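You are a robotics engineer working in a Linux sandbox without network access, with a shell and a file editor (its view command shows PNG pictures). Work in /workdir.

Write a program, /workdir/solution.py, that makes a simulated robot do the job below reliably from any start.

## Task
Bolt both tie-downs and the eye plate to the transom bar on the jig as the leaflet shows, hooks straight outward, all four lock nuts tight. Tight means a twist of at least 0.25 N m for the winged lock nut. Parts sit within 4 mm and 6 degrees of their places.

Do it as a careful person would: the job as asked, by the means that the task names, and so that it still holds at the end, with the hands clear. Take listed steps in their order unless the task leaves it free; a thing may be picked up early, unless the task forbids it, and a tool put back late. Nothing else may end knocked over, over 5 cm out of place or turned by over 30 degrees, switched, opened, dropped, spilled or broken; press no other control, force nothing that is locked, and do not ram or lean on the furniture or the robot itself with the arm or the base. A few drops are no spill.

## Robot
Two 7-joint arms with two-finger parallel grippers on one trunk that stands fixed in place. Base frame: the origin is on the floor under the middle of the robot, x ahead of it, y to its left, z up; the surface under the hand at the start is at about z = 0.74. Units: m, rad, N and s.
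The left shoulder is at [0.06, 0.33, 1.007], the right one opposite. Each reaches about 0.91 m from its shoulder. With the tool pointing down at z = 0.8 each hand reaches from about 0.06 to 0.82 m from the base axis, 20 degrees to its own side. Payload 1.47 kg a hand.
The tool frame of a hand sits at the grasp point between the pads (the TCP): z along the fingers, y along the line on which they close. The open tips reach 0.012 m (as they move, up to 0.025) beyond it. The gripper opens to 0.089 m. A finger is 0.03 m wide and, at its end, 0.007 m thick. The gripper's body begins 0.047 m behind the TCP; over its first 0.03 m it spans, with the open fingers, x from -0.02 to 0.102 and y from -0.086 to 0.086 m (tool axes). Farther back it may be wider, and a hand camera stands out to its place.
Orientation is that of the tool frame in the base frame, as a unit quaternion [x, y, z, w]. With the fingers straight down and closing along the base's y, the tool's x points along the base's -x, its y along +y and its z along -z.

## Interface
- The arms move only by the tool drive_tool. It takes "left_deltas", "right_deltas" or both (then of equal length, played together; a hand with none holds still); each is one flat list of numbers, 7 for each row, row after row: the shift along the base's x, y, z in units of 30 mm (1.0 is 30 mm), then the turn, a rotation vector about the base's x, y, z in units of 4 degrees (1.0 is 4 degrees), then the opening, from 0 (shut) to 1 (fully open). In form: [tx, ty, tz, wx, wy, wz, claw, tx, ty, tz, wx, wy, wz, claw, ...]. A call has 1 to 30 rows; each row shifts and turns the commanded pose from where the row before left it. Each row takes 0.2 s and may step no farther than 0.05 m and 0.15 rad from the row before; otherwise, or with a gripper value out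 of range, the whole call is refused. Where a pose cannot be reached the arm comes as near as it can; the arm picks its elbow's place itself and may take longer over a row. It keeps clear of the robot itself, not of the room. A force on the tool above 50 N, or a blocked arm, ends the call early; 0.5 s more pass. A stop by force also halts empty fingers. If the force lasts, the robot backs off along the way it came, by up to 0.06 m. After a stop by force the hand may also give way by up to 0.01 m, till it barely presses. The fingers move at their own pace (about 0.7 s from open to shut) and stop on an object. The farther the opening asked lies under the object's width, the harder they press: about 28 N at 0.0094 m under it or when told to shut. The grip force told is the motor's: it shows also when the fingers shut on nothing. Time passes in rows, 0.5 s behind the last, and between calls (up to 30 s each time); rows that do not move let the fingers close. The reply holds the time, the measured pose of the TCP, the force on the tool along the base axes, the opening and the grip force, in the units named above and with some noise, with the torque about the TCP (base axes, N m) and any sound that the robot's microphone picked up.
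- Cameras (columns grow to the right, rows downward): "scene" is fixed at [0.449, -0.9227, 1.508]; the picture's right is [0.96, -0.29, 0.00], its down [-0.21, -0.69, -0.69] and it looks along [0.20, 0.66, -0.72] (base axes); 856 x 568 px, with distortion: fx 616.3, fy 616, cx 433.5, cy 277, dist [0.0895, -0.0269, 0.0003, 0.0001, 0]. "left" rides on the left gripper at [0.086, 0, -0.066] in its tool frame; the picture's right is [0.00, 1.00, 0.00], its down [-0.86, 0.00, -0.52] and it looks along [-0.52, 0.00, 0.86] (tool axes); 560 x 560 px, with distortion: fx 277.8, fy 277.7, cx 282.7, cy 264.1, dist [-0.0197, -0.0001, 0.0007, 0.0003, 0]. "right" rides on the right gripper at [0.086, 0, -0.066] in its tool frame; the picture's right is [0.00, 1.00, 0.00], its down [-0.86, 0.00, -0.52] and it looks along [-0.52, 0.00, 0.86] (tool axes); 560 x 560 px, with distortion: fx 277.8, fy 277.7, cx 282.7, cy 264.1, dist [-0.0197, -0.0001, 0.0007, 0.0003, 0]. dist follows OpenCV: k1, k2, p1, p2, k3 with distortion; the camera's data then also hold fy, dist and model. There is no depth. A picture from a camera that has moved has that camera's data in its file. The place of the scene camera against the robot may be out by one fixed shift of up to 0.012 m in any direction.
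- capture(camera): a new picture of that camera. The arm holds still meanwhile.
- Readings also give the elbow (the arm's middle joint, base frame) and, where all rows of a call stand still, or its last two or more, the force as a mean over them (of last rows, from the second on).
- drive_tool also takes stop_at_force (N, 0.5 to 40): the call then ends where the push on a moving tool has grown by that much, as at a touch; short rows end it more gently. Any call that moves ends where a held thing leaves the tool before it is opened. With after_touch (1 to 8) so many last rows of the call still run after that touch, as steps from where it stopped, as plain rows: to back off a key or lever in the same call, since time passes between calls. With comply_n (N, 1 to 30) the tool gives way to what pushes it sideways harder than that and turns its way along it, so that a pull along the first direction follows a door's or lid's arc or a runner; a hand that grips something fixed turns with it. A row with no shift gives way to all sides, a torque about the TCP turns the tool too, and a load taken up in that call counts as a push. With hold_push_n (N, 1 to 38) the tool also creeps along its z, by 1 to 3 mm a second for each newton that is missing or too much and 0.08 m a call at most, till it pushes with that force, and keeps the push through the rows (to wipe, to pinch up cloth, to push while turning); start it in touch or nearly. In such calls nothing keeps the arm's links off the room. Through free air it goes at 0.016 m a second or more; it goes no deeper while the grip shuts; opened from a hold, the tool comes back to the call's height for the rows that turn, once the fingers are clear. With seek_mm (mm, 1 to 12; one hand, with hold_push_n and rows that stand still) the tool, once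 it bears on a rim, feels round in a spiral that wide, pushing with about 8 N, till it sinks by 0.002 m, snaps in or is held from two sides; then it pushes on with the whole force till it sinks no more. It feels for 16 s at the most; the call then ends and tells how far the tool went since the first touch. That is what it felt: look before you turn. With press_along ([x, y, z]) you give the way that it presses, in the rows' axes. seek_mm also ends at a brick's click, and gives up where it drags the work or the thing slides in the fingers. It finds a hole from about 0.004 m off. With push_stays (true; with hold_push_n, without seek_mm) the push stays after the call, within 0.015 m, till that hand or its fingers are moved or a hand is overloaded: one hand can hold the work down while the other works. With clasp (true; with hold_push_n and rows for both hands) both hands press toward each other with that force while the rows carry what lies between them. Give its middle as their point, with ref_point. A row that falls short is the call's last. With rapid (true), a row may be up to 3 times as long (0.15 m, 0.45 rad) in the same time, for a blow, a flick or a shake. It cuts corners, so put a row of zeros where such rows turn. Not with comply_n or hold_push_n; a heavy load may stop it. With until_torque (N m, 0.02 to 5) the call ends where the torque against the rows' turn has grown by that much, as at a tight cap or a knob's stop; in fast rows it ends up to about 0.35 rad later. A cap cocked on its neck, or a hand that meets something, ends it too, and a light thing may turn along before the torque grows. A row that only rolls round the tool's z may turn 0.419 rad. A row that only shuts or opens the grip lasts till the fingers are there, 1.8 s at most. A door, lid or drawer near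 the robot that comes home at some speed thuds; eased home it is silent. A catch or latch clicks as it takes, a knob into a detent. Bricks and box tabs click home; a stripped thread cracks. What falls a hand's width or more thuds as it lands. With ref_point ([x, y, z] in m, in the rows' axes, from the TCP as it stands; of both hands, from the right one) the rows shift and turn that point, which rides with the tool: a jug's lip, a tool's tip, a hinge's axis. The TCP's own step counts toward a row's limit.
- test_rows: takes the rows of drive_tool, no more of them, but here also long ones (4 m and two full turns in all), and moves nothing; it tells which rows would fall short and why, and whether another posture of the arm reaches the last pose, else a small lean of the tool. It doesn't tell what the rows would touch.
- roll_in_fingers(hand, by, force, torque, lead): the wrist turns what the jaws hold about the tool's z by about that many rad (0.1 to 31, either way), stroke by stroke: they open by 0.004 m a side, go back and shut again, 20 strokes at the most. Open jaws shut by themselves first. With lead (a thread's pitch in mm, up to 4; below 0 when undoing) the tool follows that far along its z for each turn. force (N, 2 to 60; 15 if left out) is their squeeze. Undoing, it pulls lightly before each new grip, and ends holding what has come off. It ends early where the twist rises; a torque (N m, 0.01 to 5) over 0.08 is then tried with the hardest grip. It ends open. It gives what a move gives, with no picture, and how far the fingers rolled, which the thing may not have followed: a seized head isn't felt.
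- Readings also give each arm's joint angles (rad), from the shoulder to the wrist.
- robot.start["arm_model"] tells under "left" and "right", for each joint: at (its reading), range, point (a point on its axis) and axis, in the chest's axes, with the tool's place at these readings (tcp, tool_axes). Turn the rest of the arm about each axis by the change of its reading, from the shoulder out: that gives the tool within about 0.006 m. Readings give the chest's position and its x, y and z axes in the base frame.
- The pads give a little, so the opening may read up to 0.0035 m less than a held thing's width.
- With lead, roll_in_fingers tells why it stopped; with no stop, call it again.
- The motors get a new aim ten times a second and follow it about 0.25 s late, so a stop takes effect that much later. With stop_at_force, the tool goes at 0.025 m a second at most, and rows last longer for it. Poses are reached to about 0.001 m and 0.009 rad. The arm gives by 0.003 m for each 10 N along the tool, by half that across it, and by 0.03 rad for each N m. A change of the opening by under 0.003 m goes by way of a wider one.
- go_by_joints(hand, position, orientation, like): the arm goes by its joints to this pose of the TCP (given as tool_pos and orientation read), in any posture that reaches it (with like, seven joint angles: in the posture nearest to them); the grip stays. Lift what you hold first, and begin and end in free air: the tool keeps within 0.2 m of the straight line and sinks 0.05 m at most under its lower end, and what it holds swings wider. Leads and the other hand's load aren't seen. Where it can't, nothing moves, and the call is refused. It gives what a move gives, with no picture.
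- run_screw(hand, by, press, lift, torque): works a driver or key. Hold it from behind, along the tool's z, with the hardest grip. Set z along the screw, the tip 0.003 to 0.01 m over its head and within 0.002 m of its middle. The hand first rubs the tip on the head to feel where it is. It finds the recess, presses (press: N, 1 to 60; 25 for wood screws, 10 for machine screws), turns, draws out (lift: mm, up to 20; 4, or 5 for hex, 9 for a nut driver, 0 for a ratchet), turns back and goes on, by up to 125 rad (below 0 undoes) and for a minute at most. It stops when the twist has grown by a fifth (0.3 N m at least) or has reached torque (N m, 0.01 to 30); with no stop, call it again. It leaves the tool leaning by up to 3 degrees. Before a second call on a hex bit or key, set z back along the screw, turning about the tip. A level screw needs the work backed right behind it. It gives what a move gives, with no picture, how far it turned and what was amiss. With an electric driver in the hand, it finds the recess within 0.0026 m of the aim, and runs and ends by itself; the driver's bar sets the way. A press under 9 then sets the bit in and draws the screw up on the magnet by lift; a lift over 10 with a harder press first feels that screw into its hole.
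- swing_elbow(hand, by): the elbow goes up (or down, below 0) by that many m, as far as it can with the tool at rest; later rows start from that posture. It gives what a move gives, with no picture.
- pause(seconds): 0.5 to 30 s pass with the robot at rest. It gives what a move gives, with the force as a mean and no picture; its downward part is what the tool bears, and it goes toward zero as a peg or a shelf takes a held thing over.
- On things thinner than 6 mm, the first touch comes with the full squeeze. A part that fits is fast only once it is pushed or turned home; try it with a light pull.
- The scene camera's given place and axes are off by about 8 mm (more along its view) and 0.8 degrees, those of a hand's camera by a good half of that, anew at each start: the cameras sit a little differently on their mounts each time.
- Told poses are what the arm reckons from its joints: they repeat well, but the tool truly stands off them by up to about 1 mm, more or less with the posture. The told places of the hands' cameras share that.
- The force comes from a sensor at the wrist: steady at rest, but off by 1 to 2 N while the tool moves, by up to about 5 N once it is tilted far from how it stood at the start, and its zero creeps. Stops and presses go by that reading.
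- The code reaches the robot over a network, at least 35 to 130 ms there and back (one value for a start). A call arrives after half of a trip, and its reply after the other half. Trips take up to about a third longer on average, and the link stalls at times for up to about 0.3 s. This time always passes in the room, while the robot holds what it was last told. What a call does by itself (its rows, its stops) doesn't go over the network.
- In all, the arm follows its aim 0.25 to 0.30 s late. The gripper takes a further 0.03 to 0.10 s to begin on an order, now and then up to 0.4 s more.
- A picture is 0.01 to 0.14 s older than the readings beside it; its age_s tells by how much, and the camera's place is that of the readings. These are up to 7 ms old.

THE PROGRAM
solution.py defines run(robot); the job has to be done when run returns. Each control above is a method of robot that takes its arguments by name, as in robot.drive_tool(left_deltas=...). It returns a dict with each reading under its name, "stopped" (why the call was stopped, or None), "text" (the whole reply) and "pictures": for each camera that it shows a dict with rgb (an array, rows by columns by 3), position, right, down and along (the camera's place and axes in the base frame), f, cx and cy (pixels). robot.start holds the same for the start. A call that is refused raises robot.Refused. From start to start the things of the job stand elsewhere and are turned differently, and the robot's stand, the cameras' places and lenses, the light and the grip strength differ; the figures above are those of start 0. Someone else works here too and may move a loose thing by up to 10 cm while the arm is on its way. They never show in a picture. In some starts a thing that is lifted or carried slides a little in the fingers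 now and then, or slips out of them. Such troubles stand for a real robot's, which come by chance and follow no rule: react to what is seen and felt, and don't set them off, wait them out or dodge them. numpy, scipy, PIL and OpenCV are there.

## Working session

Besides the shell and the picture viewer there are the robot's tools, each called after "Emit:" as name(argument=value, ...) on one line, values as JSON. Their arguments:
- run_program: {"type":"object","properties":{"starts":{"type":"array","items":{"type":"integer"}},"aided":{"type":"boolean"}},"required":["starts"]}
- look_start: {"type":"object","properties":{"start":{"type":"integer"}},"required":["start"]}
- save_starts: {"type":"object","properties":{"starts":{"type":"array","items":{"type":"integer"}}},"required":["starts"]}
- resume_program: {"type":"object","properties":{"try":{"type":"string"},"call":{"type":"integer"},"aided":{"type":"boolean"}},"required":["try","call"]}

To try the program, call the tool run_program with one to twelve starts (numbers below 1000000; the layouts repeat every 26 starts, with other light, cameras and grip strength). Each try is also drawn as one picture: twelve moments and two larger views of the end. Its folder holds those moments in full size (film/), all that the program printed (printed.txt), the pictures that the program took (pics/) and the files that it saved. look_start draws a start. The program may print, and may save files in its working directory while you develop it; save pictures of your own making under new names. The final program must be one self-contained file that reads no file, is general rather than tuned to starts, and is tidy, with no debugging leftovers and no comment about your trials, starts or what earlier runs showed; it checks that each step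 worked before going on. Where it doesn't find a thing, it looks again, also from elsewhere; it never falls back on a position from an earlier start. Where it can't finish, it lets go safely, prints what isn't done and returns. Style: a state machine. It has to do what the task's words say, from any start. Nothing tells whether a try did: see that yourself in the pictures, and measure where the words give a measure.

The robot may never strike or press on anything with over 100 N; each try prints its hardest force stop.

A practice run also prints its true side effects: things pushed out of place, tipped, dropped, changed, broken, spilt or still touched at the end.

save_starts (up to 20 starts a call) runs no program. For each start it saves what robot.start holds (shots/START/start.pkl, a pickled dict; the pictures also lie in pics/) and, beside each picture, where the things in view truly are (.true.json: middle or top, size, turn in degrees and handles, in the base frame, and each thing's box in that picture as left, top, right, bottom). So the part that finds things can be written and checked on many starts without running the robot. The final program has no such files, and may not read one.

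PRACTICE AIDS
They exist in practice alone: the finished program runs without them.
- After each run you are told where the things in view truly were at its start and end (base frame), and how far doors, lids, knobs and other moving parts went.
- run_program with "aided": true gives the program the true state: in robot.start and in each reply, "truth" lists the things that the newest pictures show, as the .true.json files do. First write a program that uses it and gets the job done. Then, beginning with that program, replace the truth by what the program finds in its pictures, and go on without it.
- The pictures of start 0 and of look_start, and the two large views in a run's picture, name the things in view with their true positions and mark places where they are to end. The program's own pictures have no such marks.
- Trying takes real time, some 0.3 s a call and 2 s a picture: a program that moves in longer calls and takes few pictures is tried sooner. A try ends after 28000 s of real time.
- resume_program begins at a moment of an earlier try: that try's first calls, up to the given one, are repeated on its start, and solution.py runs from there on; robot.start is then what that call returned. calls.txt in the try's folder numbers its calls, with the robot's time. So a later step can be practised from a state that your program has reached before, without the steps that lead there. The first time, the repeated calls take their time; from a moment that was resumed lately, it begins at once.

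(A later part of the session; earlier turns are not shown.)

```bash
cd /workdir && cat src/c_view.py src/d_find.py
```

```text
# ---------------------------------------------------------------- pictures


def told_pose(picture):
    axes = np.array([picture["right"], picture["down"], picture["along"]]).T
    return Pose(picture["position"], Rotation.from_matrix(axes).as_matrix())


class View:
    """A picture of a hand's camera with its geometry."""

    def __init__(self, picture, mount, camera, width):
        self.rgb = picture["rgb"]
        self.lens = np.array([[picture["f"], 0, picture["cx"]],
                              [0, picture.get("fy", picture["f"]), picture["cy"]], [0, 0, 1.0]])
        self.dist = np.array(picture.get("dist", np.zeros(5)), float)
        self.told = told_pose(picture)
        self.tool, self.width = self.told @ camera.inverse, width
        self.remount(mount)

    def remount(self, mount):
        """Corrects the told pose by the camera's shift and turn on its mount."""
        self.place = self.told.carry(mount[:3])
        self.axes = self.told.axes @ turn(mount[3:])

    def project(self, points):
        local = (np.asarray(points) - self.place) @ self.axes
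        depth = np.maximum(local[..., 2], 1e-3)
        x, y = local[..., 0] / depth, local[..., 1] / depth
        r2 = np.minimum(x * x + y * y, 4.0)
        k1, k2, p1, p2, k3 = self.dist
        gain = 1 + r2 * (k1 + r2 * (k2 + r2 * k3))
        u = x * gain + 2 * p1 * x * y + p2 * (r2 + 2 * x * x)
        v = y * gain + p1 * (r2 + 2 * y * y) + 2 * p2 * x * y
        return np.stack([u * self.lens[0, 0] + self.lens[0, 2], v * self.lens[1, 1] + self.lens[1, 2]], -1)

    def on_level(self, pixels, z):
        """Where the rays of these pixels meet the level z."""
        flat = cv2.undistortPoints(np.asarray(pixels, float).reshape(-1, 1, 2), self.lens, self.dist)[:, 0]
        rays = np.c_[flat, np.ones(len(flat))] @ self.axes.T
        return self.place + rays * ((z - self.place[2]) / rays[:, 2])[:, None]

    @cached_property
    def colours(self):
        return cv2.GaussianBlur(self.rgb.astype(np.float32) / 255, None, 0.6)

    @cached_property
    def tones(self):
        return np.log(self.colours + 0.12)

    @staticmethod
    def sample(image, pixels):
        return cv2.remap(image, np.asarray(pixels, np.float32), None, cv2.INTER_LINEAR)

    def sees(self, points):
        """Which points the gripper does not hide: those clear of it, and those between its pads."""
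        x, y, z = self.tool.inverse.carry(points).T
        held = (np.abs(y) < self.width / 2 - 0.5 * MM) & (np.abs(x) < 0.025) & (np.abs(z) < 0.03)
        return held | (self.sample(self.clear, self.project(points)[:, None])[:, 0] > 0)

    def tone(self, points):
        """How light it is at these points; not a number where most of them are hidden."""
        seen = self.sees(points)
        if seen.mean() < 0.6:
            return np.nan
        return np.median(self.sample(self.tones, self.project(points[seen])[:, None]).mean(2))

    @cached_property
    def clear(self):
        """1 where the picture shows the room, 0 where it shows the gripper."""
        mask = np.zeros(self.rgb.shape[:2], np.uint8)
        mask[3:-3, 3:-3] = 1
        gap, tip = self.width / 2, tip_reach(self.width)
        pieces = [[(gap - 0.001, tip + 0.001), (gap + 0.008, tip + 0.001), (gap - 0.001, tip - 0.06),
                   (gap + 0.008, tip - 0.06)],
                  [(gap, tip - 0.016), (gap + 0.014, tip - 0.016), (gap, tip - 0.06), (gap + 0.03, tip - 0.045)],
                  [(gap, tip - 0.05), (gap + 0.032, tip - 0.043), (0.0, -0.09), (0.07, -0.08)]]
        solids = [[(x, side * y, z) for x in (-0.018, 0.018) for y, z in piece]
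                  for piece in pieces for side in (-1, 1)]
        solids.append([(x, y, z) for x in (-0.03, 0.037) for y in (-0.05, 0.05) for z in (-0.085, -0.045)])
        for solid in solids:
            corners = self.project(self.tool.carry(solid))
            cv2.fillConvexPoly(mask, cv2.convexHull(np.clip(corners, -5000, 5000).astype(np.int32)), 0)
        return cv2.erode(mask, np.ones((5, 5), np.uint8))

    def from_above(self, image, corner, shape, pitch, z):
        """The image laid on the level z (rows along x, columns along y), and where it is valid."""
        x, y = np.meshgrid(np.arange(shape[0]) * pitch, np.arange(shape[1]) * pitch, indexing="ij")
        pixels = self.project(np.stack([x + corner[0], y + corner[1], np.full(shape, z)], -1)).astype(np.float32)
        return (cv2.remap(image, pixels, None, cv2.INTER_LINEAR),
                cv2.remap(self.clear, pixels, None, cv2.INTER_NEAREST))


def bench_matches(views, middle, search):
    """Pairs of pixels that show the same spot of the bench's grain, for each pair of views."""
    pitch, half, size = MM, 14, 360
    corner = np.asarray(middle[:2]) - size * pitch / 2
    grains, valids = [], []
    for view in views:
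        light = np.log(view.rgb.astype(np.float32).mean(2) + 10)
        flat, valid = view.from_above(light, corner, (size, size), pitch, TABLE)
        grain = cv2.GaussianBlur(flat, None, 1.2) - cv2.GaussianBlur(flat, None, 4)
        plain = (np.abs(grain) < 0.07).astype(np.uint8) & valid
        grains.append(np.clip(grain, -0.03, 0.03))
        valids.append(cv2.erode(plain, np.ones((2 * half + 3, 2 * half + 3), np.uint8)))
    matches = []
    spots = range(half + search, size - half - search, 16)
    for first, second in combinations(range(len(views)), 2):
        pairs = []
        for i, j in product(spots, spots):
            if not (valids[first][i, j] and valids[second][i, j]):
                continue
            wide = half + search
            score = cv2.matchTemplate(grains[second][i - wide:i + wide + 1, j - wide:j + wide + 1],
                                      grains[first][i - half:i + half + 1, j - half:j + half + 1],
                                      cv2.TM_CCOEFF_NORMED)
            a, b = np.unravel_index(score.argmax(), score.shape)
            if score[a, b] > 0.6 and 0 < min(a, b) and max(a, b) < 2 * search:
                pairs.append([(i, j), (i + a - search + crest(*score[a - 1:a + 2, b]),
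                                       j + b - search + crest(*score[a, b - 1:b + 2]))])
        if len(pairs) >= 5:
            spots_seen = np.dstack([corner + np.array(pairs) * pitch, np.full((len(pairs), 2), TABLE)])
            matches.append((views[first], views[first].project(spots_seen[:, 0]),
                            views[second], views[second].project(spots_seen[:, 1])))
    return matches


def crest(before, at, after):
    """Where the parabola through three samples peaks, in steps from the middle one."""
    return np.clip(0.5 * (before - after) / np.minimum(before - 2 * at + after, -1e-9), -1, 1)


def solve_mount(views, middle):
    """How the camera sits on its mount: so that all views agree on the bench's grain.

    Returns the mount and how many matches it explains.
    """
    scale = np.array([5 * MM] * 3 + [0.5 * DEG] * 3)
    mount, matches = np.zeros(6), []

    def misses(trial, matches):
        for view in views:
            view.remount(trial)
        return [(a.on_level(in_a, TABLE) - b.on_level(in_b, TABLE))[:, :2] / MM for a, in_a, b, in_b in matches]

    def residuals(trial, matches):
        weighted = [miss.ravel() * 0.25 / (match[0].place[2] - TABLE)
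                    for miss, match in zip(misses(trial, matches), matches)]
        return np.concatenate(weighted + [0.3 * trial / scale])

    for search, softness in ((26, 3.0), (8, 1.0), (4, 0.6)):
        misses(mount, matches)
        matches = bench_matches(views, middle, search)
        mount = least_squares(residuals, mount, args=(matches,), loss="cauchy", f_scale=softness, x_scale=scale).x
        agreeing = sum(int((np.hypot(*miss.T) < 1.5).sum()) for miss in misses(mount, matches))
    return mount, agreeing


# ---------------------------------------------------------------- finding things by their edges


def ring(x, z, radius, count=20):
    """A level circle round (x, 0, z), in mm, as rows of a point and the edge's direction there."""
    angles = (np.arange(count) + 0.5) * 2 * np.pi / count
    return np.array([[*((radius * unit(a) + [x, 0, z]) * MM), *unit(a + np.pi / 2)] for a in angles])


def stroke(start, end, count):
    """A straight edge between two points given in mm."""
    start, end = np.array(start, float), np.array(end, float)
    way = (end - start) / np.linalg.norm(end - start)
    return np.array([[*((start + share * (end - start)) * MM), *way] for share in (np.arange(count) + 0.5) / count])


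def frame(length, width, z, corner=2.0):
    """The edges of a level rectangle, without its corners."""
    a, b = length / 2, width / 2
    return np.vstack([stroke((corner - a, s * b, z), (a - corner, s * b, z), 24) for s in (-1, 1)]
                     + [stroke((s * a, corner - b, z), (s * a, b - corner, z), 8) for s in (-1, 1)])


def row_of_four(pitch):
    return (np.arange(4) - 1.5) * pitch


class Shape:
    """A thing's edges in its own frame, and the contrasts that tell it from things with like edges."""

    def __init__(self, edges, period, contrasts=()):
        self.edges, self.period, self.contrasts = np.vstack(edges), period, contrasts
        self.span = np.hypot(*self.edges[:, :2].T).max()

    def looks_right(self, views, pose):
        for lighter, darker, least in self.contrasts:
            steps = np.array([view.tone(pose.carry(lighter[:, :3])) - view.tone(pose.carry(darker[:, :3]))
                              for view in views])
            if np.isnan(steps).all() or np.nanmedian(steps) < least:
                return False
        return True


def edge_field(view, corner, shape, pitch, z):
    """Edges on the level z as complex numbers: the strength up to 1, at twice the edge's angle."""
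    flat, valid = view.from_above(view.tones, corner, shape, pitch, z)
    slope = (cv2.Sobel(flat, cv2.CV_32F, 1, 0) - 1j * cv2.Sobel(flat, cv2.CV_32F, 0, 1)) / 8
    return (slope ** 2).sum(2) / ((np.abs(slope) ** 2).sum(2) + 0.035 ** 2), valid


def sweep(views, shape, middle, reach, foot=TABLE, pitch=2 * MM, count=8):
    """The poses within reach of middle where the views show most of the shape's edges."""
    half = np.ceil((np.asarray(reach) * [1, 1] + shape.span) / pitch).astype(int)
    size = tuple(next_fast_len(2 * h + 1) for h in half)
    corner = np.asarray(middle[:2]) - half * pitch
    levels = np.unique(shape.edges[:, 2])
    spectra = []
    for level in levels:
        fields = [edge_field(view, corner, size, pitch, foot + level) for view in views]
        seen = sum(valid.astype(np.float32) for _, valid in fields)
        spectra.append(fft2((sum(field * valid for field, valid in fields) / np.maximum(seen, 1)).astype(np.complex64)))
    best, best_yaw = np.full(size, -1.0), np.zeros(size)
    for yaw in np.linspace(0, shape.period, 1 + int(shape.period * shape.span / (1.6 * pitch)), endpoint=False):
        total = 0
        for level, spectrum in zip(levels, spectra):
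            edges = shape.edges[shape.edges[:, 2] == level]
            cells = np.round(edges[:, :3] @ yawed(yaw).T / pitch).astype(int)
            stencil = np.zeros(size, np.complex64)
            np.add.at(stencil, (cells[:, 0], cells[:, 1]), np.exp(2j * (bearing(edges[:, 3:]) + yaw)))
            total = total + spectrum * fft2(stencil).conj()
        score = ifft2(total).real / len(shape.edges)
        best_yaw[score > best] = yaw
        best = np.maximum(best, score)
    x, y = np.meshgrid(*(c + np.arange(n) * pitch for c, n in zip(corner, size)), indexing="ij")
    best[(np.abs(np.dstack([x, y]) - middle[:2]) > reach).any(2)] = -1
    peaks = np.argwhere((best == cv2.dilate(best, np.ones((9, 9)))) & (best > 0))
    peaks = sorted(map(tuple, peaks), key=lambda cell: -best[cell])[:count]
    return [(Pose((x[cell], y[cell], foot), best_yaw[cell]), best[cell]) for cell in peaks]


def find_edges(view, points, ways, reach):
    """Looks across each edge for the strongest step near it: pixels, their normals, visible, found."""
    pixels = view.project(points)
    along = view.project(points + ways * MM) - pixels
    normals = along[:, ::-1] * [1, -1] / (np.linalg.norm(along, axis=1, keepdims=True) + 1e-9)
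    steps = np.arange(-reach - 1, reach + 1.01, 0.5)
    profile = view.sample(view.colours, pixels[:, None] + steps[:, None] * normals[:, None])
    slope = np.linalg.norm(profile[:, 2:] - profile[:, :-2], axis=2)
    inner = slope[:, 1:-1]
    peaks = np.where((inner >= slope[:, :-2]) & (inner >= slope[:, 2:]), inner, 0)
    best = (peaks / (1 + (steps[2:-2] / reach) ** 2)).argmax(1)
    rows = np.arange(len(best))
    offset = steps[2:-2][best] + 0.5 * crest(slope[rows, best], inner[rows, best], slope[rows, best + 2])
    visible = view.sees(points)
    return pixels + normals * offset[:, None], normals, visible, visible & (peaks[rows, best] > 0.025)


def fit(views, edges, pose, freedom, reaches=(4, 2, 1.5), about=None):
    """Moves the pose until the edges lie on those of the views.

    freedom tells how far the pose may be off, along and about its own axes or those of the pose about.
    Returns the pose, and the share of the visible edge points that the views confirm.
    """
    freedom = np.asarray(freedom, float)
    free = freedom > 0
    about = about or pose
    inside = about.inverse @ pose
    change = np.zeros(free.sum() + 3 * len(views))

    def posed(change):
        step = np.zeros(6)
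        step[free] = change[:free.sum()] * freedom[free]
        return about @ Pose(step[:3], turn(step[3:])) @ inside

    def placed(change):
        points = posed(change).carry(edges[:, :3])
        return [points + slack * 0.5 * MM * (len(views) > 1) for slack in change[free.sum():].reshape(-1, 3)]

    def misses(change, found):
        return np.concatenate([((view.project(points[ok]) - pixels[ok]) * normals[ok]).sum(1)
                               for view, points, (pixels, normals, _, ok) in zip(views, placed(change), found)])

    for reach in reaches:
        ways = edges[:, 3:] @ posed(change).axes.T
        found = [find_edges(view, points, ways, reach) for view, points in zip(views, placed(change))]
        softness = 0.25 * reach
        change = least_squares(lambda trial: np.r_[misses(trial, found), 0.3 * trial], change,
                               loss="cauchy", f_scale=softness, max_nfev=12).x
    visible = sum(int(seen.sum()) for _, _, seen, _ in found)
    return posed(change), (np.abs(misses(change, found)) < 0.7).sum() / max(visible, 0.5 * len(edges))


ON_LEVEL = (5 * MM, 5 * MM, 0, 0, 0, 5 * DEG)
```

```bash
cd /workdir && cat src/e_parts.py src/f_plan.py
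```

```text
# ---------------------------------------------------------------- the parts (sizes in mm)


def block(x, y, z):
    """A box between the given bounds; a single number stands for both sides of zero."""
    return np.array([(-bound, bound) if np.ndim(bound) == 0 else bound for bound in (x, y, z)]).T * MM


def hexagon(x, z, across_flats):
    corners = [unit(angle) * across_flats / np.sqrt(3) + [x, 0, z] for angle in np.arange(30, 391, 60) * DEG]
    return np.vstack([stroke(a + 0.15 * (b - a), b + 0.15 * (a - b), 4) for a, b in zip(corners, corners[1:])])


@dataclass
class Grasp:
    """The tool's pose in a part's frame, and the width between the pads there."""
    tool: Pose
    width: float
    room: float
    effort: float
    mounts: bool

    @property
    def drop(self):
        """How high above a flat seat the part has to be let go, for the fingers to stay clear of that seat."""
        return max(0.0, 2 * MM - self.tool.carry([(x, 0, tip_reach(self.width)) for x in (-0.015, 0.015)])[:, 2].min())


def pinch(tips, width, heading, tilt, roll=0.0, room=12, effort=0.0, mounts=True):
    """The grasp that has the middle of the finger tips at tips."""
    axes = attitude(heading * DEG, tilt * DEG, roll * DEG)
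    place = np.array(tips) * MM - axes[:, 2] * tip_reach(width * MM)
    return Grasp(Pose(place, axes), width * MM, room * MM, effort, mounts)


def pinch_at(spot, width, heading, tilt, depth, aside=0.0, **rest):
    """The grasp that has the spot depth behind the tips, and aside from the pads' middle toward their low side."""
    axes = attitude(heading * DEG, tilt * DEG)
    return pinch(np.array(spot) + depth * axes[:, 2] + aside * axes[:, 0], width, heading, tilt, **rest)


def pinch_across(x, width, top, low, heading, tilt, roll, **rest):
    """A grasp across a box that lies along x. Rolled, it holds between one side and the far upper edge."""
    low += 15 * np.sin(tilt * DEG) + 10 * np.sin(abs(roll) * DEG)
    span = width * np.cos(roll * DEG) + (top - low) * np.sin(abs(roll) * DEG)
    way = np.sign(roll * np.cos(heading * DEG))
    tips = (x, way * (span * np.cos(roll * DEG) - width) / 2, low + span / 2 * np.sin(abs(roll) * DEG))
    return pinch(tips, span, heading, tilt, roll, **rest)


@dataclass(eq=False)
class Kind:
    """A sort of thing: how it looks, what room it takes, how it may be held and where it belongs on the jig."""
    name: str
    shape: Shape
    blocks: list
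    grasps: list = ()
    seats: list = ()
    turns: int = 1
    entry: float = 0.0


def seats_at(xs, z, yaws=(0, 0, 0, 0)):
    return [Pose(np.array([x, 0, z]) * MM, yaw) for x, yaw in zip(xs, yaws)]


def washer(name, radius, z):
    grasps = [pinch_at((0, 0, 1), 2 * radius, heading, tilt, 4, tilt / 5, room=9, effort=abs(tilt - 20) / 20)
              for heading in range(0, 360, 10) for tilt in (0, 10, 20, 30, 40)]
    return Kind(name, Shape([ring(0, 2, radius, 32), ring(0, 2, 5.85, 16)], 0.0),
                [block(0.9 * radius, 0.9 * radius, (0, 2))], grasps, seats_at(HOLES, z), 36, (BOLT_TOP - z) * MM)


def rack(name, length, width, top, rings, pitch, peg_top):
    edges = [frame(length, width, top)] + [ring(x, *rings) for x in row_of_four(pitch)]
    pegs = [block((x - 5, x + 5), 5, (0, peg_top)) for x in row_of_four(pitch)]
    return Kind(name, Shape(edges, np.pi), [block(length / 2, width / 2, (0, top))] + pegs)


HOLES = np.array([-120.0, -48.0, 48.0, 120.0])
BOSS_TOP, BOLT_FOOT, BOLT_TOP, BAR_TOP = 18.8, 13.6, 76.8, 58.8

JIG = Kind("jig", Shape([frame(338, 58, 7.5)] + [ring(x, BOSS_TOP, 13.3) for x in HOLES], np.pi),
           [block(169, 29, (0, 7.5))] + [block((x - 13, x + 13), 13, (0, BOSS_TOP)) for x in HOLES])
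BOLT_RACK = rack("bolt rack", 171, 41, 10.5, (10.5, 9.6), 42, 10.5)
WIDE_RACK = rack("rack of wide washers", 197, 38, 6, (21, 16), 50, 25)
GOLD_RACK = rack("rack of gold washers", 167, 38, 6, (21, 12), 43, 25)

BOLT = Kind("bolt", Shape([hexagon(0, 6, 14.3), ring(0, 63, 3.6, 16)], np.pi / 3),
            [block(8, 8, (0, 6)), block(4.75, 4.75, (0, 63))],
            [pinch_at((0, 0, 48), 9.5, heading, tilt, 12, effort=abs(tilt - 20) / 20)
             for heading in range(0, 360, 10) for tilt in (0, 10, 20, 30, 40)],
            seats_at(HOLES, BOLT_FOOT), 6, (BOSS_TOP - BOLT_FOOT) * MM)
WIDE = washer("wide washer", 16, BOSS_TOP)
GOLD = washer("gold washer", 12, BAR_TOP + 3)
BAR = Kind("bar", Shape([frame(520, 50, 38)] + [ring(x, 38, 5.4, 12) for x in HOLES], np.pi),
           [block(260, 25, (0, 38))],
           [pinch_across(14 * np.tan(tilt * DEG) * np.cos(heading * DEG), 50, 38, 6, heading, tilt, roll, room=16,
                         effort=abs(roll) / 10 + tilt / 30)
            for heading in (0, 180) for tilt in (0, 10, 20, 30) for roll in (0, -10, 10, -18, 18, -25, 25)],
           seats_at([0], BOSS_TOP + 2), 2, (BOLT_TOP - BOSS_TOP - 2) * MM)
EYE = Kind("eye plate", Shape([frame(132, 40, 3, 9)] + [ring(x, 3, 5.4, 12) for x in HOLES[1:3]], np.pi),
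           [block(66, 20, (0, 3)), block(3.5, 18, (0, 41))],
           [pinch_at((0, 0, 28), 7, heading, tilt, 14, room=16, effort=abs(tilt - 20) / 20)
            for heading in (90, 270) for tilt in (0, 10, 20, 30, 40, 50)]
           + [pinch_at((0, 0, 20), 36, heading, tilt, 8, effort=tilt / 20, mounts=False)
              for heading in (0, 180) for tilt in (0, 15, 30, 40, 50)],
           seats_at([0], BAR_TOP), 2, (BOLT_TOP - BAR_TOP) * MM)
TIE_CHEEKS = np.vstack([stroke((65, y, 35), (120, y, 35), 8) for y in (-24, 24)])
TIE = Kind("tie-down",
           Shape([stroke((-18, -16, 3), (-18, 16, 3), 10), ring(0, 3, 5.4, 14)]
                 + [stroke((-12, y, 3), (36, y, 3), 14) for y in (-22, 22)], 2 * np.pi,
                 [(ring(8, 3, 16), TIE_CHEEKS, 0.35), (ring(30, 0, 60), TIE_CHEEKS, 0.17)]),
           [block((-18, 48), 22, (0, 3)), block((48, 139), 28, (0, 30)), block((57, 130), 28, (0, 41)),
            block((66, 117), 28, (0, 53)), block((110, 146), 22, (30, 62)), block((139, 198), 20, (0, 20))],
           [pinch_across(93 + 10 * np.tan(tilt * DEG) * np.cos(heading * DEG), 56, 50, 10, heading, tilt, roll,
                         room=14, effort=abs(roll) / 10 + tilt / 30, mounts=heading == 180 and roll == 0)
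            for heading in (0, 180) for tilt in (0, 10, 20, 30, 40) for roll in (0, -12, 12, -20, 20, -27, 27)],
           seats_at(HOLES[[0, 3]], BAR_TOP, (np.pi, 0)), 1, (BOLT_TOP - BAR_TOP) * MM)
NUT = Kind("wing nut",
           Shape([ring(0, 12, 8.5, 16), ring(0, 12, 6.7, 12)]
                 + [stroke((s * 14, y, 22), (s * 21, y, 22), 4) for s in (-1, 1) for y in (-2.15, 2.15)], np.pi,
                 [(ring(0, 12, 7.6), ring(0, 12, 2), 0.15)]),
           [block(8.5, 8.5, (0, 12)), block(21, 2.2, (0, 22))],
           [pinch_at((0, 0, 8), 17, heading, tilt, 4.5, tilt / 4, effort=tilt / 10, mounts=tilt <= 20)
            for heading in (0, 180) for tilt in (0, 10, 20, 30, 45)],
           seats_at(HOLES, BAR_TOP + 5), 36, (BOLT_TOP - BAR_TOP - 5) * MM)

STOCK = ((BOLT_RACK, BOLT, 42, 6), (WIDE_RACK, WIDE, 50, 19), (GOLD_RACK, GOLD, 43, 19))
LEAFLET_ORDER = (BOLT, WIDE, BAR, EYE, TIE, GOLD, NUT)
# ---------------------------------------------------------------- room and reach


@dataclass(eq=False)
class Thing:
    """One thing on the bench, where it was last seen."""
    kind: Kind
    pose: Pose
    rack: object = None
    seat: int = None


def fill(low, high, spacing):
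    """Points on the faces of a box."""
    ticks = [np.linspace(a, b, 2 + int((b - a) / spacing)) for a, b in zip(low, high)]
    points = np.array(np.meshgrid(*ticks)).reshape(3, -1).T
    return points[((points == low) | (points == high)).any(1)]


@cache
def part_hull(kind):
    return np.vstack([fill(*bounds, 9 * MM) for bounds in kind.blocks])


@cache
def hand_hull(opening):
    """Points on the fingers, their links, the gripper's body and the camera, in the tool's frame."""
    gap, tip = opening / 2, tip_reach(opening)
    outline = [(gap, tip - 0.038), (gap, tip), (gap + 0.007, tip), (gap + 0.034, tip - 0.061), (0.045, -0.091)]
    profile = np.vstack([np.linspace(a, b, 1 + int(apart(a, b) / 0.006)) for a, b in zip(outline, outline[1:])])
    fingers = [(x, side * y, z) for x in np.linspace(-0.015, 0.015, 5) for side in (-1, 1) for y, z in profile]
    bodies = [block((-20, 102), 28, (-85, -47)), block((-42, 42), 52, (-150, -77))]
    return np.vstack([fingers] + [fill(*bounds, 14 * MM) for bounds in bodies])


class Obstacles:
    """The boxes that some things take up."""

    def __init__(self, things):
        boxes = [(thing.pose, bounds) for thing in things for bounds in thing.kind.blocks]
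        self.middles = np.array([pose.carry(bounds.mean(0)) for pose, bounds in boxes])
        self.halves = np.array([(high - low) / 2 for _, (low, high) in boxes])
        self.axes = np.array([pose.axes for pose, _ in boxes])
        self.extents = (np.abs(self.axes) @ self.halves[..., None])[..., 0]
        self.top = (self.middles + self.extents)[:, 2].max()

    def gaps(self, points, enough):
        """How far each point keeps from the boxes, up to what is enough; below zero inside one."""
        points = np.ascontiguousarray(points.T)
        least = np.full(points.shape[1], enough)
        near = ((self.middles + self.extents + enough > points.min(1, initial=np.inf))
                & (self.middles - self.extents - enough < points.max(1, initial=-np.inf))).all(1)
        for middle, half, axes in zip(self.middles[near], self.halves[near], self.axes[near]):
            beyond = np.abs(axes.T @ (points - middle[:, None])) - half[:, None]
            least = np.minimum(least, np.sqrt((np.maximum(beyond, 0) ** 2).sum(0)) + np.minimum(beyond.max(0), 0))
        return least

    def clearance(self, points, enough=15 * MM):
        return self.gaps(points[points[:, 2] < self.top + enough], enough).min(initial=enough)

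    def crowding(self, tool, opening):
        """How tight the room is for the hand on its way down to the pose; infinite where it would touch."""
        hull = tool.carry(hand_hull(round(opening, 3)))
        room = self.clearance(np.vstack([hull, hull + 0.02 * UP]), 8 * MM)
        if room < MM or hull[:, 2].min() < TABLE + MM:
            return np.inf
        return ((8 * MM - room) / (4 * MM)) ** 2


def strain(arm, tool, rise):
    """How hard it is for the arm to stand at the pose and to rise from it; infinite where it cannot."""
    spare, spin = np.minimum(arm.spare(tool), arm.spare(tool + rise * UP)), np.abs(arm.spin(tool))
    cost = (np.maximum(0.0, 0.035 - spare) / 0.012) ** 2 + (spin / (100 * DEG)) ** 2
    return np.where((spare < 0) | (spin > 160 * DEG), np.inf, cost)


@dataclass
class Plan:
    """One carry: which arm takes the thing how, and where the thing is to stand afterwards."""
    cost: float
    arm: Arm
    grasp: Grasp
    goal: Pose
    seat: int = None


def cheapest(options, extra):
    """The least of cost + extra(item) over (cost, item) pairs, with its item; extra is asked sparingly."""
    best = (np.inf, None)
    for cost, item in sorted(options, key=lambda option: option[0])[:60]:
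        if cost >= best[0] - 0.1:
            break
        best = min(best, (cost + extra(item), item), key=lambda option: option[0])
    return best


def seat_poses(jig, kind, seat):
    return [jig.pose @ kind.seats[seat] @ Pose((0, 0, 0), 2 * np.pi * k / kind.turns) for k in range(kind.turns)]


def seatings(arm, grasp, kind, goals):
    """The ways to bring a part in this grasp onto its seat, as (cost, goal)."""
    facing = arm.outward(goals[0].place) - lean_and_heading(grasp.tool.axes)[1]
    return [(grasp.effort + strain(arm, goal @ grasp.tool, kind.entry + 6 * MM), goal)
            for goal in sorted(goals, key=lambda pose: abs(wrap(pose.yaw - facing)))[:5]]


def carry_crowding(obstacles, grasp, start, goal):
    return (obstacles.crowding(start @ grasp.tool, grasp.width + grasp.room)
            + obstacles.crowding(goal @ grasp.tool + grasp.drop * UP, grasp.width + 6 * MM))


def plan_mounting(arms, thing, jig, seat, obstacles):
    """The easiest way to carry the thing straight to its seat, or None."""
    goals, options = seat_poses(jig, thing.kind, seat), []
    for arm, grasp in product(arms, thing.kind.grasps):
        if grasp.mounts and (cost := strain(arm, thing.pose @ grasp.tool, 0.025)) < np.inf:
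            options += [(cost + more, (arm, grasp, goal)) for more, goal in seatings(arm, grasp, thing.kind, goals)]
    cost, option = cheapest(options, lambda option: carry_crowding(obstacles, option[1], thing.pose, option[2]))
    return Plan(cost, *option, seat) if option else None


def plan_regrasp(arms, thing, jig, seat, obstacles, spots):
    """The easiest way to set the thing down on one of the spots so that it can be mounted from there, or None."""
    kind, goals = thing.kind, seat_poses(jig, thing.kind, seat)
    firsts, seconds = [], []
    for arm, grasp in product(arms, kind.grasps):
        tool = thing.pose @ grasp.tool
        if (cost := grasp.effort + strain(arm, tool, 0.025)) < np.inf:
            firsts.append((cost + obstacles.crowding(tool, grasp.width + grasp.room), arm, grasp))
        if grasp.mounts:
            seconds.append((min(cost for cost, _ in seatings(arm, grasp, kind, goals)), arm, grasp))
    firsts, seconds = ([leg for leg in sorted(legs, key=lambda leg: leg[0])[:24] if leg[0] < np.inf]
                       for legs in (firsts, seconds))
    if not (firsts and seconds):
        return None
    hull = part_hull(kind)
    middle, foot = at_height(hull.mean(0), 0), hull[hull[:, 2] == 0]
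    foot = foot[::1 + len(foot) // 60]
    options = []
    for angle in np.arange(-180, 180, 15) * DEG:
        rests = Pose(spots - yawed(thing.pose.yaw + angle) @ middle, thing.pose.yaw + angle)
        legs = [np.array([cost + strain(arm, rests @ grasp.tool, 0.025) for cost, arm, grasp in ways])
                for ways in (firsts, seconds)]
        costs = legs[0].min(0) + legs[1].min(0) + 0.3 * abs(angle) + 4 * np.hypot(*(rests.place - thing.pose.place).T[:2])
        able = np.flatnonzero(costs < np.inf)
        points = rests.place[able, None] + foot @ rests.axes.T
        rooms = obstacles.gaps(points.reshape(-1, 3), 0.03).reshape(len(able), len(foot)).min(1)
        options += [(costs[k] + 100 * (0.03 - room), (Pose(rests.place[k], rests.axes), firsts[legs[0][:, k].argmin()],
                                                      seconds[legs[1][:, k].argmin()]))
                    for k, room in zip(able, rooms) if room > 0.012]
    cost, option = cheapest(options, lambda option: sum(
        obstacles.crowding(option[0] @ grasp.tool, grasp.width + grasp.room) for _, _, grasp in option[1:]))
    return Plan(cost, *option[1][1:], option[0]) if option else None
```

```bash
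cd /workdir && cat src/g_bench.py src/h_moves.py src/j_job.py src/dbg.py x2.py x3.py dev.py
```

```text
# ---------------------------------------------------------------- what is on the bench

BENCH_MIDDLE, BENCH_REACH = np.array([0.73, -0.05, TABLE]), np.array([0.25, 0.68])
EXPECTED = ((JIG, 1, 0.6), (BAR, 1, 0.6), (WIDE_RACK, 1, 0.68), (GOLD_RACK, 1, 0.64), (TIE, 2, 0.7), (EYE, 1, 0.7),
            (BOLT_RACK, 1, 0.55), (NUT, 4, 0.5))


class Bench:
    """The things that have been found, and the looking for them."""

    def __init__(self):
        self.things = []

    def of(self, kind):
        return [thing for thing in self.things if thing.kind is kind]

    def besides(self, thing):
        return Obstacles([other for other in self.things if other is not thing])

    @property
    def jig(self):
        return self.of(JIG)[0]

    @cached_property
    def spots(self):
        """Places that are sure to be on the bench: those between the things as they first stood."""
        corners = np.vstack([thing.pose.carry(part_hull(thing.kind))[:, :2] for thing in self.things])
        outline = cv2.convexHull(corners.astype(np.float32))
        ticks = [np.arange(low, high, 0.02) for low, high in zip(corners.min(0), corners.max(0))]
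        return np.array([(x, y, TABLE) for x, y in product(*ticks) if cv2.pointPolygonTest(outline, (x, y), True) > 0.02])

    def missing(self):
        return [kind for kind, count, _ in EXPECTED if len(self.of(kind)) < count]

    def taken(self, kind, pose, others):
        """Whether another known thing already stands where this one would."""
        middle = pose.carry(np.array([kind.blocks[0].mean(0)]))
        return bool(others) and Obstacles(others).clearance(middle) < 4 * MM

    def take_stock(self, views):
        """Adds the things that the views show and that are still missing."""
        for kind, count, least in EXPECTED:
            if len(self.of(kind)) == count:
                continue
            pitch = 1.25 * MM if kind is NUT else 2 * MM
            for pose, score in sweep(views, kind.shape, BENCH_MIDDLE, BENCH_REACH, pitch=pitch, count=12):
                if len(self.of(kind)) == count or score < least:
                    break
                if not self.taken(kind, pose, self.things) and kind.shape.looks_right(views, pose):
                    self.add(Thing(kind, fit(views, kind.shape.edges, pose, ON_LEVEL)[0]))

    def add(self, thing):
        """Notes a thing and, for a rack, the four parts that stand in it."""
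        self.things.append(thing)
        if thing.kind is JIG and np.sin(thing.pose.yaw) < 0:
            thing.pose = thing.pose @ Pose((0, 0, 0), np.pi)
        for rack_kind, kind, pitch, z in STOCK:
            if thing.kind is rack_kind:
                self.things += [Thing(kind, thing.pose @ Pose(np.array([x, 0, z]) * MM), thing)
                                for x in row_of_four(pitch)]
# ---------------------------------------------------------------- moves with an eye on the bench

CRUISE = TABLE + 0.08


def camera_over(point, heading, height, tilt=CAMERA_DOWN):
    """The tool's pose that aims the camera at the point from that far away."""
    axes = attitude(heading, tilt)
    return Pose(point - axes @ (CAMERA_AXIS * height + CAMERA_PLACE), axes)


def travel(arm, goal, obstacles, load=(), rest=3):
    """Goes to the goal over everything in between. load holds a carried thing's points in the tool's frame."""
    hull = np.vstack([hand_hull(round(max(arm.opening, arm.width), 3)), *load])
    ends = [arm.aim, arm.within_reach(goal)]
    lows = [pose.carry(hull)[:, 2].min() for pose in ends]
    floor = CRUISE if apart(arm.aim.place, goal.place) > 0.06 else min(lows)
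    for height in floor + np.arange(0, 0.16, 0.015):
        up, over = (arm.within_reach(pose + max(0.0, height - low) * UP, 2 * MM) for pose, low in zip(ends, lows))
        if all(obstacles.clearance(pose.carry(hull)) > 9 * MM for pose in arm.line(up, over, 0.015)):
            break
    poses = [arm.aim]
    for station in (up, over, ends[1]):
        if np.linalg.norm(station.place - poses[-1].place) > MM or station is over:
            poses += arm.line(poses[-1], station, 0.02 if station is not over else 0.04) + [station]
    if stopped := arm.follow(poses[1:] + [ends[1]] * (rest - 1)):
        raise Trouble(f"the {arm.side} arm was stopped on its way: {stopped}")
    miss = arm.aim.inverse @ arm.pose
    if np.linalg.norm(miss.place) > 2.5 * MM or np.linalg.norm(rotvec(miss.axes)) > 0.7 * DEG:
        dbg("resync", miss.place / MM, rotvec(miss.axes) / DEG)  #D
        arm.aim = arm.pose
        arm.move(ends[1], rest=rest)


def settle(arm, goal, rounds=3):
    """Goes to a pose nearby, and makes up for what the joints' friction leaves over."""
    arm.move(goal, step=0.015, rest=2)
    for _ in range(rounds):
        miss = goal.place - arm.pose.place
        if np.linalg.norm(miss) < 0.25 * MM:
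            break
        arm.move(Pose(arm.aim.place + np.clip(miss, -2 * MM, 2 * MM), arm.aim.axes), rest=2)
class Job:
    def __init__(self, link):
        self.link = link
        self.arms = [Arm(link, "left"), Arm(link, "right")]
        self.bench = Bench()

    def survey(self):
        views = []
        for arm in self.arms:
            arm.go_by_joints(arm.home)
        for arm, stops in zip(self.arms, ((0.42, 0.17), (-0.55, -0.31, -0.07))):
            TAG[0] = "survey"  #D
            high = [self.look(arm, camera_over(np.array([0.61, y, TABLE]), 0.0, 0.41)) for y in stops]
            middle = np.array([0.66, 0.27 * arm.sign, TABLE])
            TAG[0] = "cal"  #D
            low = [self.look(arm, camera_over(middle, heading * DEG, 0.25, tilt * DEG))
                   for heading, tilt in ((0, 35), (80, 0), (0, 0), (-80, 0))]
            arm.mount, agreeing = solve_mount(high + low, middle)
            dbg("mount", arm.mount[:3] / MM, arm.mount[3:] / DEG, agreeing)  #D
            arm.move(arm.home)
            views += high
        self.bench.take_stock(views)

    def look(self, arm, pose):
        arm.move(pose, rest=3)
        return arm.picture()


# ======================= dev harness
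import pickle, time, io, base64, traceback
np.set_printoptions(precision=2,suppress=True,linewidth=200)
PICS=[]; STATES=[]; TAG=['']; CALLS=[0]; T0=time.time(); LINK=[None]; LOG=[]
def dbg(*a,show=False):
    s=f'[{CALLS[0]} {LINK[0].now["time_s"]:.0f}s] '+' '.join(f'{x:.2f}' if isinstance(x,(float,np.floating)) else str(x) for x in a)
    LOG.append(s)
    if show: print(s)
def pz(p): return f'({p.place[0]*1e3:.1f} {p.place[1]*1e3:.1f} {p.place[2]*1e3:.1f} y{p.yaw/DEG:.1f} t{np.arccos(min(1,abs(p.axes[2,2])))/DEG:.1f})'
def tru(name='',near=None):
    T=[t for t in (LINK[0].truth or []) if name in t['name']]
    if near is not None: T=sorted(T,key=lambda t:np.linalg.norm(np.array(t['centre'])-near))[:1]
    return [(t['centre'],t['yaw'],t['tilt'],t.get('foot_top_z')) for t in T]
_picture=Arm.picture
def _pic(self):
    v=_picture(self); v.side=self.side; v.tag=TAG[0]; v.t=self.link.now['time_s']; v.q=self.reading('joint angles'); v.n=len(PICS)
    PICS.append({k:getattr(v,k) for k in ['lens','dist','width','side','tag','t','q']}|dict(rgb=cv2.imencode('.png',v.rgb)[1],mount=self.mount.copy(),
        told_axes=v.told.axes,told_place=v.told.place,tool=v.tool.place,tool_axes=v.tool.axes,call=CALLS[0],truth=self.link.truth))
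    return v
Arm.picture=_pic
_call=Link.call
Link.truth=None
def _c(self,control,**a):
    CALLS[0]+=1; r=_call(self,control,**a)
    if 'truth' in r: self.truth=r['truth']['things'] if isinstance(r['truth'],dict) else r['truth']
    self.last=r
    if r.get('stopped'): dbg('  stopped:',r['stopped'])
    snd=[l for l in r.get('text','').split('\n') if 'sound' in l.lower() or 'heard' in l.lower()]
    if snd: dbg('  SOUND',snd)
    return r
Link.call=_c
class _P(pickle.Pickler):
    def persistent_id(s,o):
        if isinstance(o,Link): return 'LINK'
        if isinstance(o,Enum): return f'{type(o).__name__}.{o.name}'
        if isinstance(o,type) or type(o).__name__ in('Shape','Kind'):
            for k,v in globals().items():
                if v is o and (not isinstance(o,type) or o.__module__==Arm.__module__): return k
class _U(pickle.Unpickler):
    def persistent_load(s,k): return LINK[0] if k=='LINK' else eval(k,globals())
def dumps(o):
    b=io.BytesIO(); _P(b,protocol=1).dump(o); return b.getvalue()
def checkpoint(job,label):
    STATES.append((CALLS[0],label,dumps(job)))
def dev_run(robot,main):
    LINK[0]=link=Link(robot)
    if RESUME: CALLS[0]=RESUME[0]; job=_U(io.BytesIO(base64.b64decode(RESUME[1]))).load()
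    else: job=Job(link)
    try: main(job)
    except Exception: print(traceback.format_exc()[-900:])
    finally:
        pickle.dump(PICS,open('pics.pkl','wb')); pickle.dump(STATES,open('states.pkl','wb')); open('log.txt','w').write('\n'.join(LOG)+'\n')
        print('real',round(time.time()-T0),'sim',link.now['time_s'],'calls',CALLS[0],'pics',len(PICS))
NAMES={BOLT:'bolt',WIDE:'wide',GOLD:'small gold',BAR:'bar',EYE:'eye',TIE:'tie-down',NUT:'nut'}
def carry(job,t,p,squeeze=0.02):
    B=job.bench; K=t.kind; O=B.besides(t); arm=p.arm; g=p.grasp; nm=NAMES[K]
    for a in job.arms:
        if a is not arm and apart(a.aim.place,a.home.place)>0.01: travel(a,a.home,Obstacles(B.things),rest=1)
    dbg('----',K.name,arm.side,pz(g.tool),p.seat,show=True)
    if t.rack is None:
        arm.opening=FULL_OPENING; c=t.pose.carry(part_hull(K).mean(0)); h=arm.outward(c)
        TAG[0]=nm+' top'; travel(arm,camera_over(c-0.03*unit(h),h,0.2),Obstacles(B.things)); v=arm.picture()
        q,sup=fit([v],K.shape.edges,t.pose,ON_LEVEL); dbg('top',pz(t.pose),pz(q),sup,tru(nm,q.place)); t.pose=q
    arm.opening=g.width+g.room
    top=t.pose.carry(part_hull(K))[:,2].max(); T=t.pose@g.tool; low=T.carry(hand_hull(round(arm.opening,3)))[:,2].min()
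    TAG[0]=nm+' hover'; travel(arm,T+max(0.035,top-low+0.012)*UP,Obstacles(B.things)); v=arm.picture()
    q,sup=fit([v],K.shape.edges,t.pose,(2*MM,2*MM,0,0,0,(2*DEG if K in(BAR,EYE,TIE,NUT) else 0))); dbg('hover',pz(t.pose),pz(q),sup,tru(nm,q.place))
    if t.rack: t.pose=q
    T=t.pose@g.tool
    r=arm.move(T,step=0.005,stop_at_force=5); dbg('down',(arm.pose.place-T.place)/MM); settle(arm,T,1); dbg('settled',(arm.pose.place-T.place)/MM,(arm.aim.place-T.place)/MM)
    arm.grip(g.width-squeeze); dbg('grip',arm.width/MM,g.width/MM,arm.force,arm.reading('grip_force')); TAG[0]=nm+' grip'; arm.picture(); dbg(tru(nm,q.place))
    held=arm.pose.inverse@t.pose
    arm.move(arm.aim+0.015*UP,step=0.005,rest=3); TAG[0]=nm+' lift'; arm.picture(); dbg('lifted',arm.width/MM,arm.force,arm.reading('wrist_torque'),tru(nm,q.place))
    G=p.goal@held.inverse; load=[held.carry(part_hull(K))]
    if p.seat is None:
        travel(arm,G+0.012*UP,O,load); r=arm.move(G-0.003*UP,step=0.002,stop_at_force=4); dbg('setdown',pz(arm.pose@held),arm.force)
    else:
        E=G+(K.entry+0.006)*UP
        travel(arm,E+0.008*UP-(0.035*unit(G.yaw) if K in(BOLT,WIDE,GOLD,NUT) else 0),O,load); TAG[0]=nm+' look'; arm.picture(); dbg('look',pz(arm.pose@held),tru(nm,p.goal.place),arm.force)
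        settle(arm,E,2); TAG[0]=nm+' above'; arm.picture(); dbg('above',pz(arm.pose@held),pz(p.goal),tru(nm,p.goal.place),show=True)
        job.cur=(t,p,held); checkpoint(job,nm+' above')
        if K is NUT: return
        r=arm.move(arm.aim-(K.entry+0.008-(g.drop+0.002 if K is GOLD else 0))*UP,step=0.002,stop_at_force=3 if K is not BAR else 6); dbg('touch',pz(arm.pose@held),arm.force,show=True)
    TAG[0]=nm+' touch'; arm.picture()
    arm.grip(g.width+min(g.room,0.008)); up=max(0.035,p.goal.carry(part_hull(K))[:,2].max()-arm.pose.carry(hand_hull(round(arm.opening,3)))[:,2].min()+0.012,K.entry+0.02)
    arm.move(arm.aim+up*UP,step=0.015,rest=2); TAG[0]=nm+' after'; arm.picture(); dbg('after',tru(nm,p.goal.place),show=True)
    t.pose=p.goal; t.seat=p.seat; checkpoint(job,nm+' done')
def do(job,K,squeeze=0.02):
    B=job.bench
    for k in range(len(K.seats)):
        if any(t.seat==k for t in B.of(K)): continue
        t=min((t for t in B.of(K) if t.seat is None),key=lambda t:t.pose.place[1])
        p=plan_mounting(job.arms,t,B.jig,k,B.besides(t))
        if p is None:
            carry(job,t,plan_regrasp(job.arms,t,B.jig,k,B.besides(t),B.spots),squeeze); p=plan_mounting(job.arms,t,B.jig,k,B.besides(t))
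        carry(job,t,p,squeeze)
NAMES={BOLT:'bolt',WIDE:'wide',GOLD:'small gold',BAR:'bar',EYE:'eye',TIE:'tie-down',NUT:'nut'}
def carry(job,t,p,squeeze=0.02):
    B=job.bench; K=t.kind; O=B.besides(t); arm=p.arm; g=p.grasp; nm=NAMES[K]
    for a in job.arms:
        if a is not arm and apart(a.aim.place,a.home.place)>0.01: travel(a,a.home,Obstacles(B.things),rest=1)
    dbg('----',K.name,arm.side,pz(g.tool),p.seat,show=True)
    if t.rack is None:
        arm.opening=FULL_OPENING; c=t.pose.carry(part_hull(K).mean(0)); h=arm.outward(c)
        TAG[0]=nm+' top'; travel(arm,camera_over(c-0.03*unit(h),h,0.2),Obstacles(B.things)); v=arm.picture()
        q,sup=fit([v],K.shape.edges,t.pose,ON_LEVEL); dbg('top',pz(t.pose),pz(q),sup,tru(nm,q.place)); t.pose=q
    arm.opening=g.width+g.room
    top=t.pose.carry(part_hull(K))[:,2].max(); T=t.pose@g.tool; low=T.carry(hand_hull(round(arm.opening,3)))[:,2].min()
    TAG[0]=nm+' hover'; travel(arm,T+max(0.035,top-low+0.012)*UP,Obstacles(B.things)); v=arm.picture()
    q,sup=fit([v],K.shape.edges,t.pose,(2*MM,2*MM,0,0,0,(2*DEG if K in(BAR,EYE,TIE,NUT) else 0))); dbg('hover',pz(t.pose),pz(q),sup,tru(nm,q.place))
    if t.rack: t.pose=q
    T=t.pose@g.tool
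    r=arm.move(T,step=0.005,stop_at_force=5); dbg('down',(arm.pose.place-T.place)/MM); settle(arm,T,1); dbg('settled',(arm.pose.place-T.place)/MM,(arm.aim.place-T.place)/MM)
    arm.grip(g.width-squeeze); dbg('grip',arm.width/MM,g.width/MM,arm.force,arm.reading('grip_force')); TAG[0]=nm+' grip'; arm.picture(); dbg(tru(nm,q.place))
    held=arm.pose.inverse@t.pose
    arm.move(arm.aim+0.015*UP,step=0.005,rest=3); TAG[0]=nm+' lift'; arm.picture(); dbg('lifted',arm.width/MM,arm.force,arm.reading('wrist_torque'),tru(nm,q.place))
    G=p.goal@held.inverse; load=[held.carry(part_hull(K))]
    if p.seat is None:
        travel(arm,G+0.012*UP,O,load); r=arm.move(G-0.003*UP,step=0.002,stop_at_force=4); dbg('setdown',pz(arm.pose@held),arm.force)
    else:
        E=G+(K.entry+0.006)*UP
        travel(arm,E+0.008*UP-(0.035*unit(G.yaw) if K in(BOLT,WIDE,GOLD,NUT) else 0),O,load); TAG[0]=nm+' look'; arm.picture(); dbg('look',pz(arm.pose@held),tru(nm,p.goal.place),arm.force)
        settle(arm,E,2); TAG[0]=nm+' above'; arm.picture(); dbg('above',pz(arm.pose@held),pz(p.goal),tru(nm,p.goal.place),show=True)
        job.cur=(t,p,held); checkpoint(job,nm+' above')
        if K is NUT: return
        r=arm.move(arm.aim-(K.entry+0.008-(g.drop+0.002 if K is GOLD else 0))*UP,step=0.002,stop_at_force=3 if K is not BAR else 6); dbg('touch',pz(arm.pose@held),arm.force,show=True)
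    TAG[0]=nm+' touch'; arm.picture()
    arm.grip(g.width+min(g.room,0.008)); up=max(0.035,p.goal.carry(part_hull(K))[:,2].max()-arm.pose.carry(hand_hull(round(arm.opening,3)))[:,2].min()+0.012,K.entry+0.02)
    arm.move(arm.aim+up*UP,step=0.015,rest=2); TAG[0]=nm+' after'; arm.picture(); dbg('after',tru(nm,p.goal.place),show=True)
    t.pose=p.goal; t.seat=p.seat; checkpoint(job,nm+' done')
def do(job,K,squeeze=0.02):
    B=job.bench
    for k in range(len(K.seats)):
        if any(t.seat==k for t in B.of(K)): continue
        t=min((t for t in B.of(K) if t.seat is None),key=lambda t:t.pose.place[1])
        p=plan_mounting(job.arms,t,B.jig,k,B.besides(t))
        if p is None:
            carry(job,t,plan_regrasp(job.arms,t,B.jig,k,B.besides(t),B.spots),squeeze); p=plan_mounting(job.arms,t,B.jig,k,B.besides(t))
        carry(job,t,p,squeeze)
def main(job):
    B=job.bench; t=B.of(BAR)[0]; arm=job.arms[1]; O=Obstacles(B.things)
    travel(job.arms[0],job.arms[0].home,O,rest=1)
    arm.opening=FULL_OPENING
    g=pinch_at((0,0,38),FULL_OPENING/MM,-90,45,0,15); T=t.pose@g.tool; dbg(pz(T),arm.spare(T),show=True)
    travel(arm,T+0.02*UP,O); TAG[0]='hover'; v=arm.picture(); q,sup=fit([v],BAR.shape.edges,t.pose,ON_LEVEL); dbg(pz(t.pose),pz(q),sup,show=True); t.pose=q
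    T=t.pose@g.tool; settle(arm,T+0.004*UP,1)
    arm.move(arm.aim-0.012*UP,step=0.001,stop_at_force=5); dbg('touch',(arm.pose.place-T.place)/MM,arm.force,show=True); TAG[0]='touch'; arm.picture()
    arm.move(arm.aim-0.001*UP,rest=2); dbg('press',(arm.pose.place-T.place)/MM,arm.force,show=True)
    for k in range(4):
        arm.move(arm.aim+np.array([-0.014,-0.01,0]),step=0.004); dbg('drag',(arm.pose.place-T.place)/MM,arm.force,tru('bar'),show=True)
    TAG[0]='dragged'; arm.picture()
    arm.move(arm.aim+0.03*UP,step=0.01,rest=2); TAG[0]='up'; v=arm.picture(); t.pose,sup=fit([v],BAR.shape.edges,t.pose+np.array([-0.055,-0.04,0]),ON_LEVEL); dbg(pz(t.pose),sup,tru('bar'),show=True)
    checkpoint(job,'dragged')
import glob, pickle, json, sys, time, os
def dbg(*a,**k): pass
TAG=['']
for f in sorted(glob.glob('/workdir/src/[a-z]_*.py')): exec(compile(open(f).read(),f,'exec'))
from mont import mont
np.set_printoptions(precision=4,suppress=True,linewidth=170)
def load(run):
    if isinstance(run,int): run=glob.glob(f'/workdir/runs/{run:03d}_*')[0]
    elif not run.startswith('/') and not run.startswith('runs'): run=sorted(glob.glob('/workdir/runs/'+run+'*'))[0]
    V=[]
    for p in pickle.load(open(run+'/pics.pkl','rb')):
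        v=View.__new__(View); v.__dict__.update(p); v.rgb=cv2.imdecode(p['rgb'],1); v.told=Pose(p['told_place'],p['told_axes']); v.tool=Pose(p['tool'],p['tool_axes']); v.remount(p['mount']); V.append(v)
    return V
def bgr(v): return v.rgb[...,::-1].copy()
def truth(i):
    T={}
    for c in ['scene','left','right']:
        for t in json.load(open(f'/workdir/shots/{i%26}/pics/000_{c}.true.json'))['things']: T[(t['name'],tuple(t['centre']))]=t
    return list(T.values())
def survey(i,tags=('survey',)):
    M=pickle.load(open('/workdir/mounts.pkl','rb'))[i]
    V=[v for v in load(glob.glob(f'/workdir/runs/00[789]_start{i}')[0]) if v.tag in tags]
    for v in V: v.remount(M[v.side])
    return V
def ortho(v,c,yaw,L,W,res,z):
    u,w=np.meshgrid((np.arange(int(L/res))-int(L/res)/2)*res,(np.arange(int(W/res))-int(W/res)/2)*res)
    P=at_height(c,z)+u[...,None]*unit(yaw)-w[...,None]*unit(yaw+np.pi/2)
    return cv2.remap(bgr(v),v.project(P).astype(np.float32),None,cv2.INTER_CUBIC)
def grid(im,res,step=0.01):
    h,w=im.shape[:2]; im=im.copy()
    for k in range(-30,31):
        x=int(round(w/2+k*step/res)); y=int(round(h/2+k*step/res)); l=12 if k%5==0 else 5
        cv2.line(im,(x,0),(x,l),(0,0,255),1); cv2.line(im,(0,y),(l,y),(0,0,255),1)
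    return im
def pz(p): return f'({p.place[0]*1e3:.1f} {p.place[1]*1e3:.1f} {p.place[2]*1e3:.1f} y{p.yaw/DEG:.1f} t{np.arccos(min(1,abs(p.axes[2,2])))/DEG:.1f})'
def crop(v,c,half=60,scale=4,marks=()):
    u=v.project(np.asarray(c,float)); x0,y0=np.round(u).astype(int)-half
    im=cv2.resize(cv2.getRectSubPix(bgr(v),(2*half+1,2*half+1),(float(x0+half),float(y0+half))),None,fx=scale,fy=scale,interpolation=cv2.INTER_CUBIC)
    for P,col in zip(marks,[(0,0,255),(0,255,0),(255,255,0),(255,0,255)]):
        for q in v.project(P): cv2.circle(im,tuple(np.round(((q-[x0,y0])+0.5)*scale-0.5).astype(int)),1,col,-1)
    return im
class FakeLink:
    def __init__(s,i=0): s.now=pickle.load(open(f'/workdir/shots/{i}/start.pkl','rb'))
def bench(i):
    B=Bench(); K={k.name:k for k,_,_ in EXPECTED}
    for n,p,y in pickle.load(open('/workdir/benches.pkl','rb'))[i]: B.add(Thing(K[n],Pose(p,y)))
    return B
def fake_arms(): L=FakeLink(); return [Arm(L,'left'),Arm(L,'right')]
```

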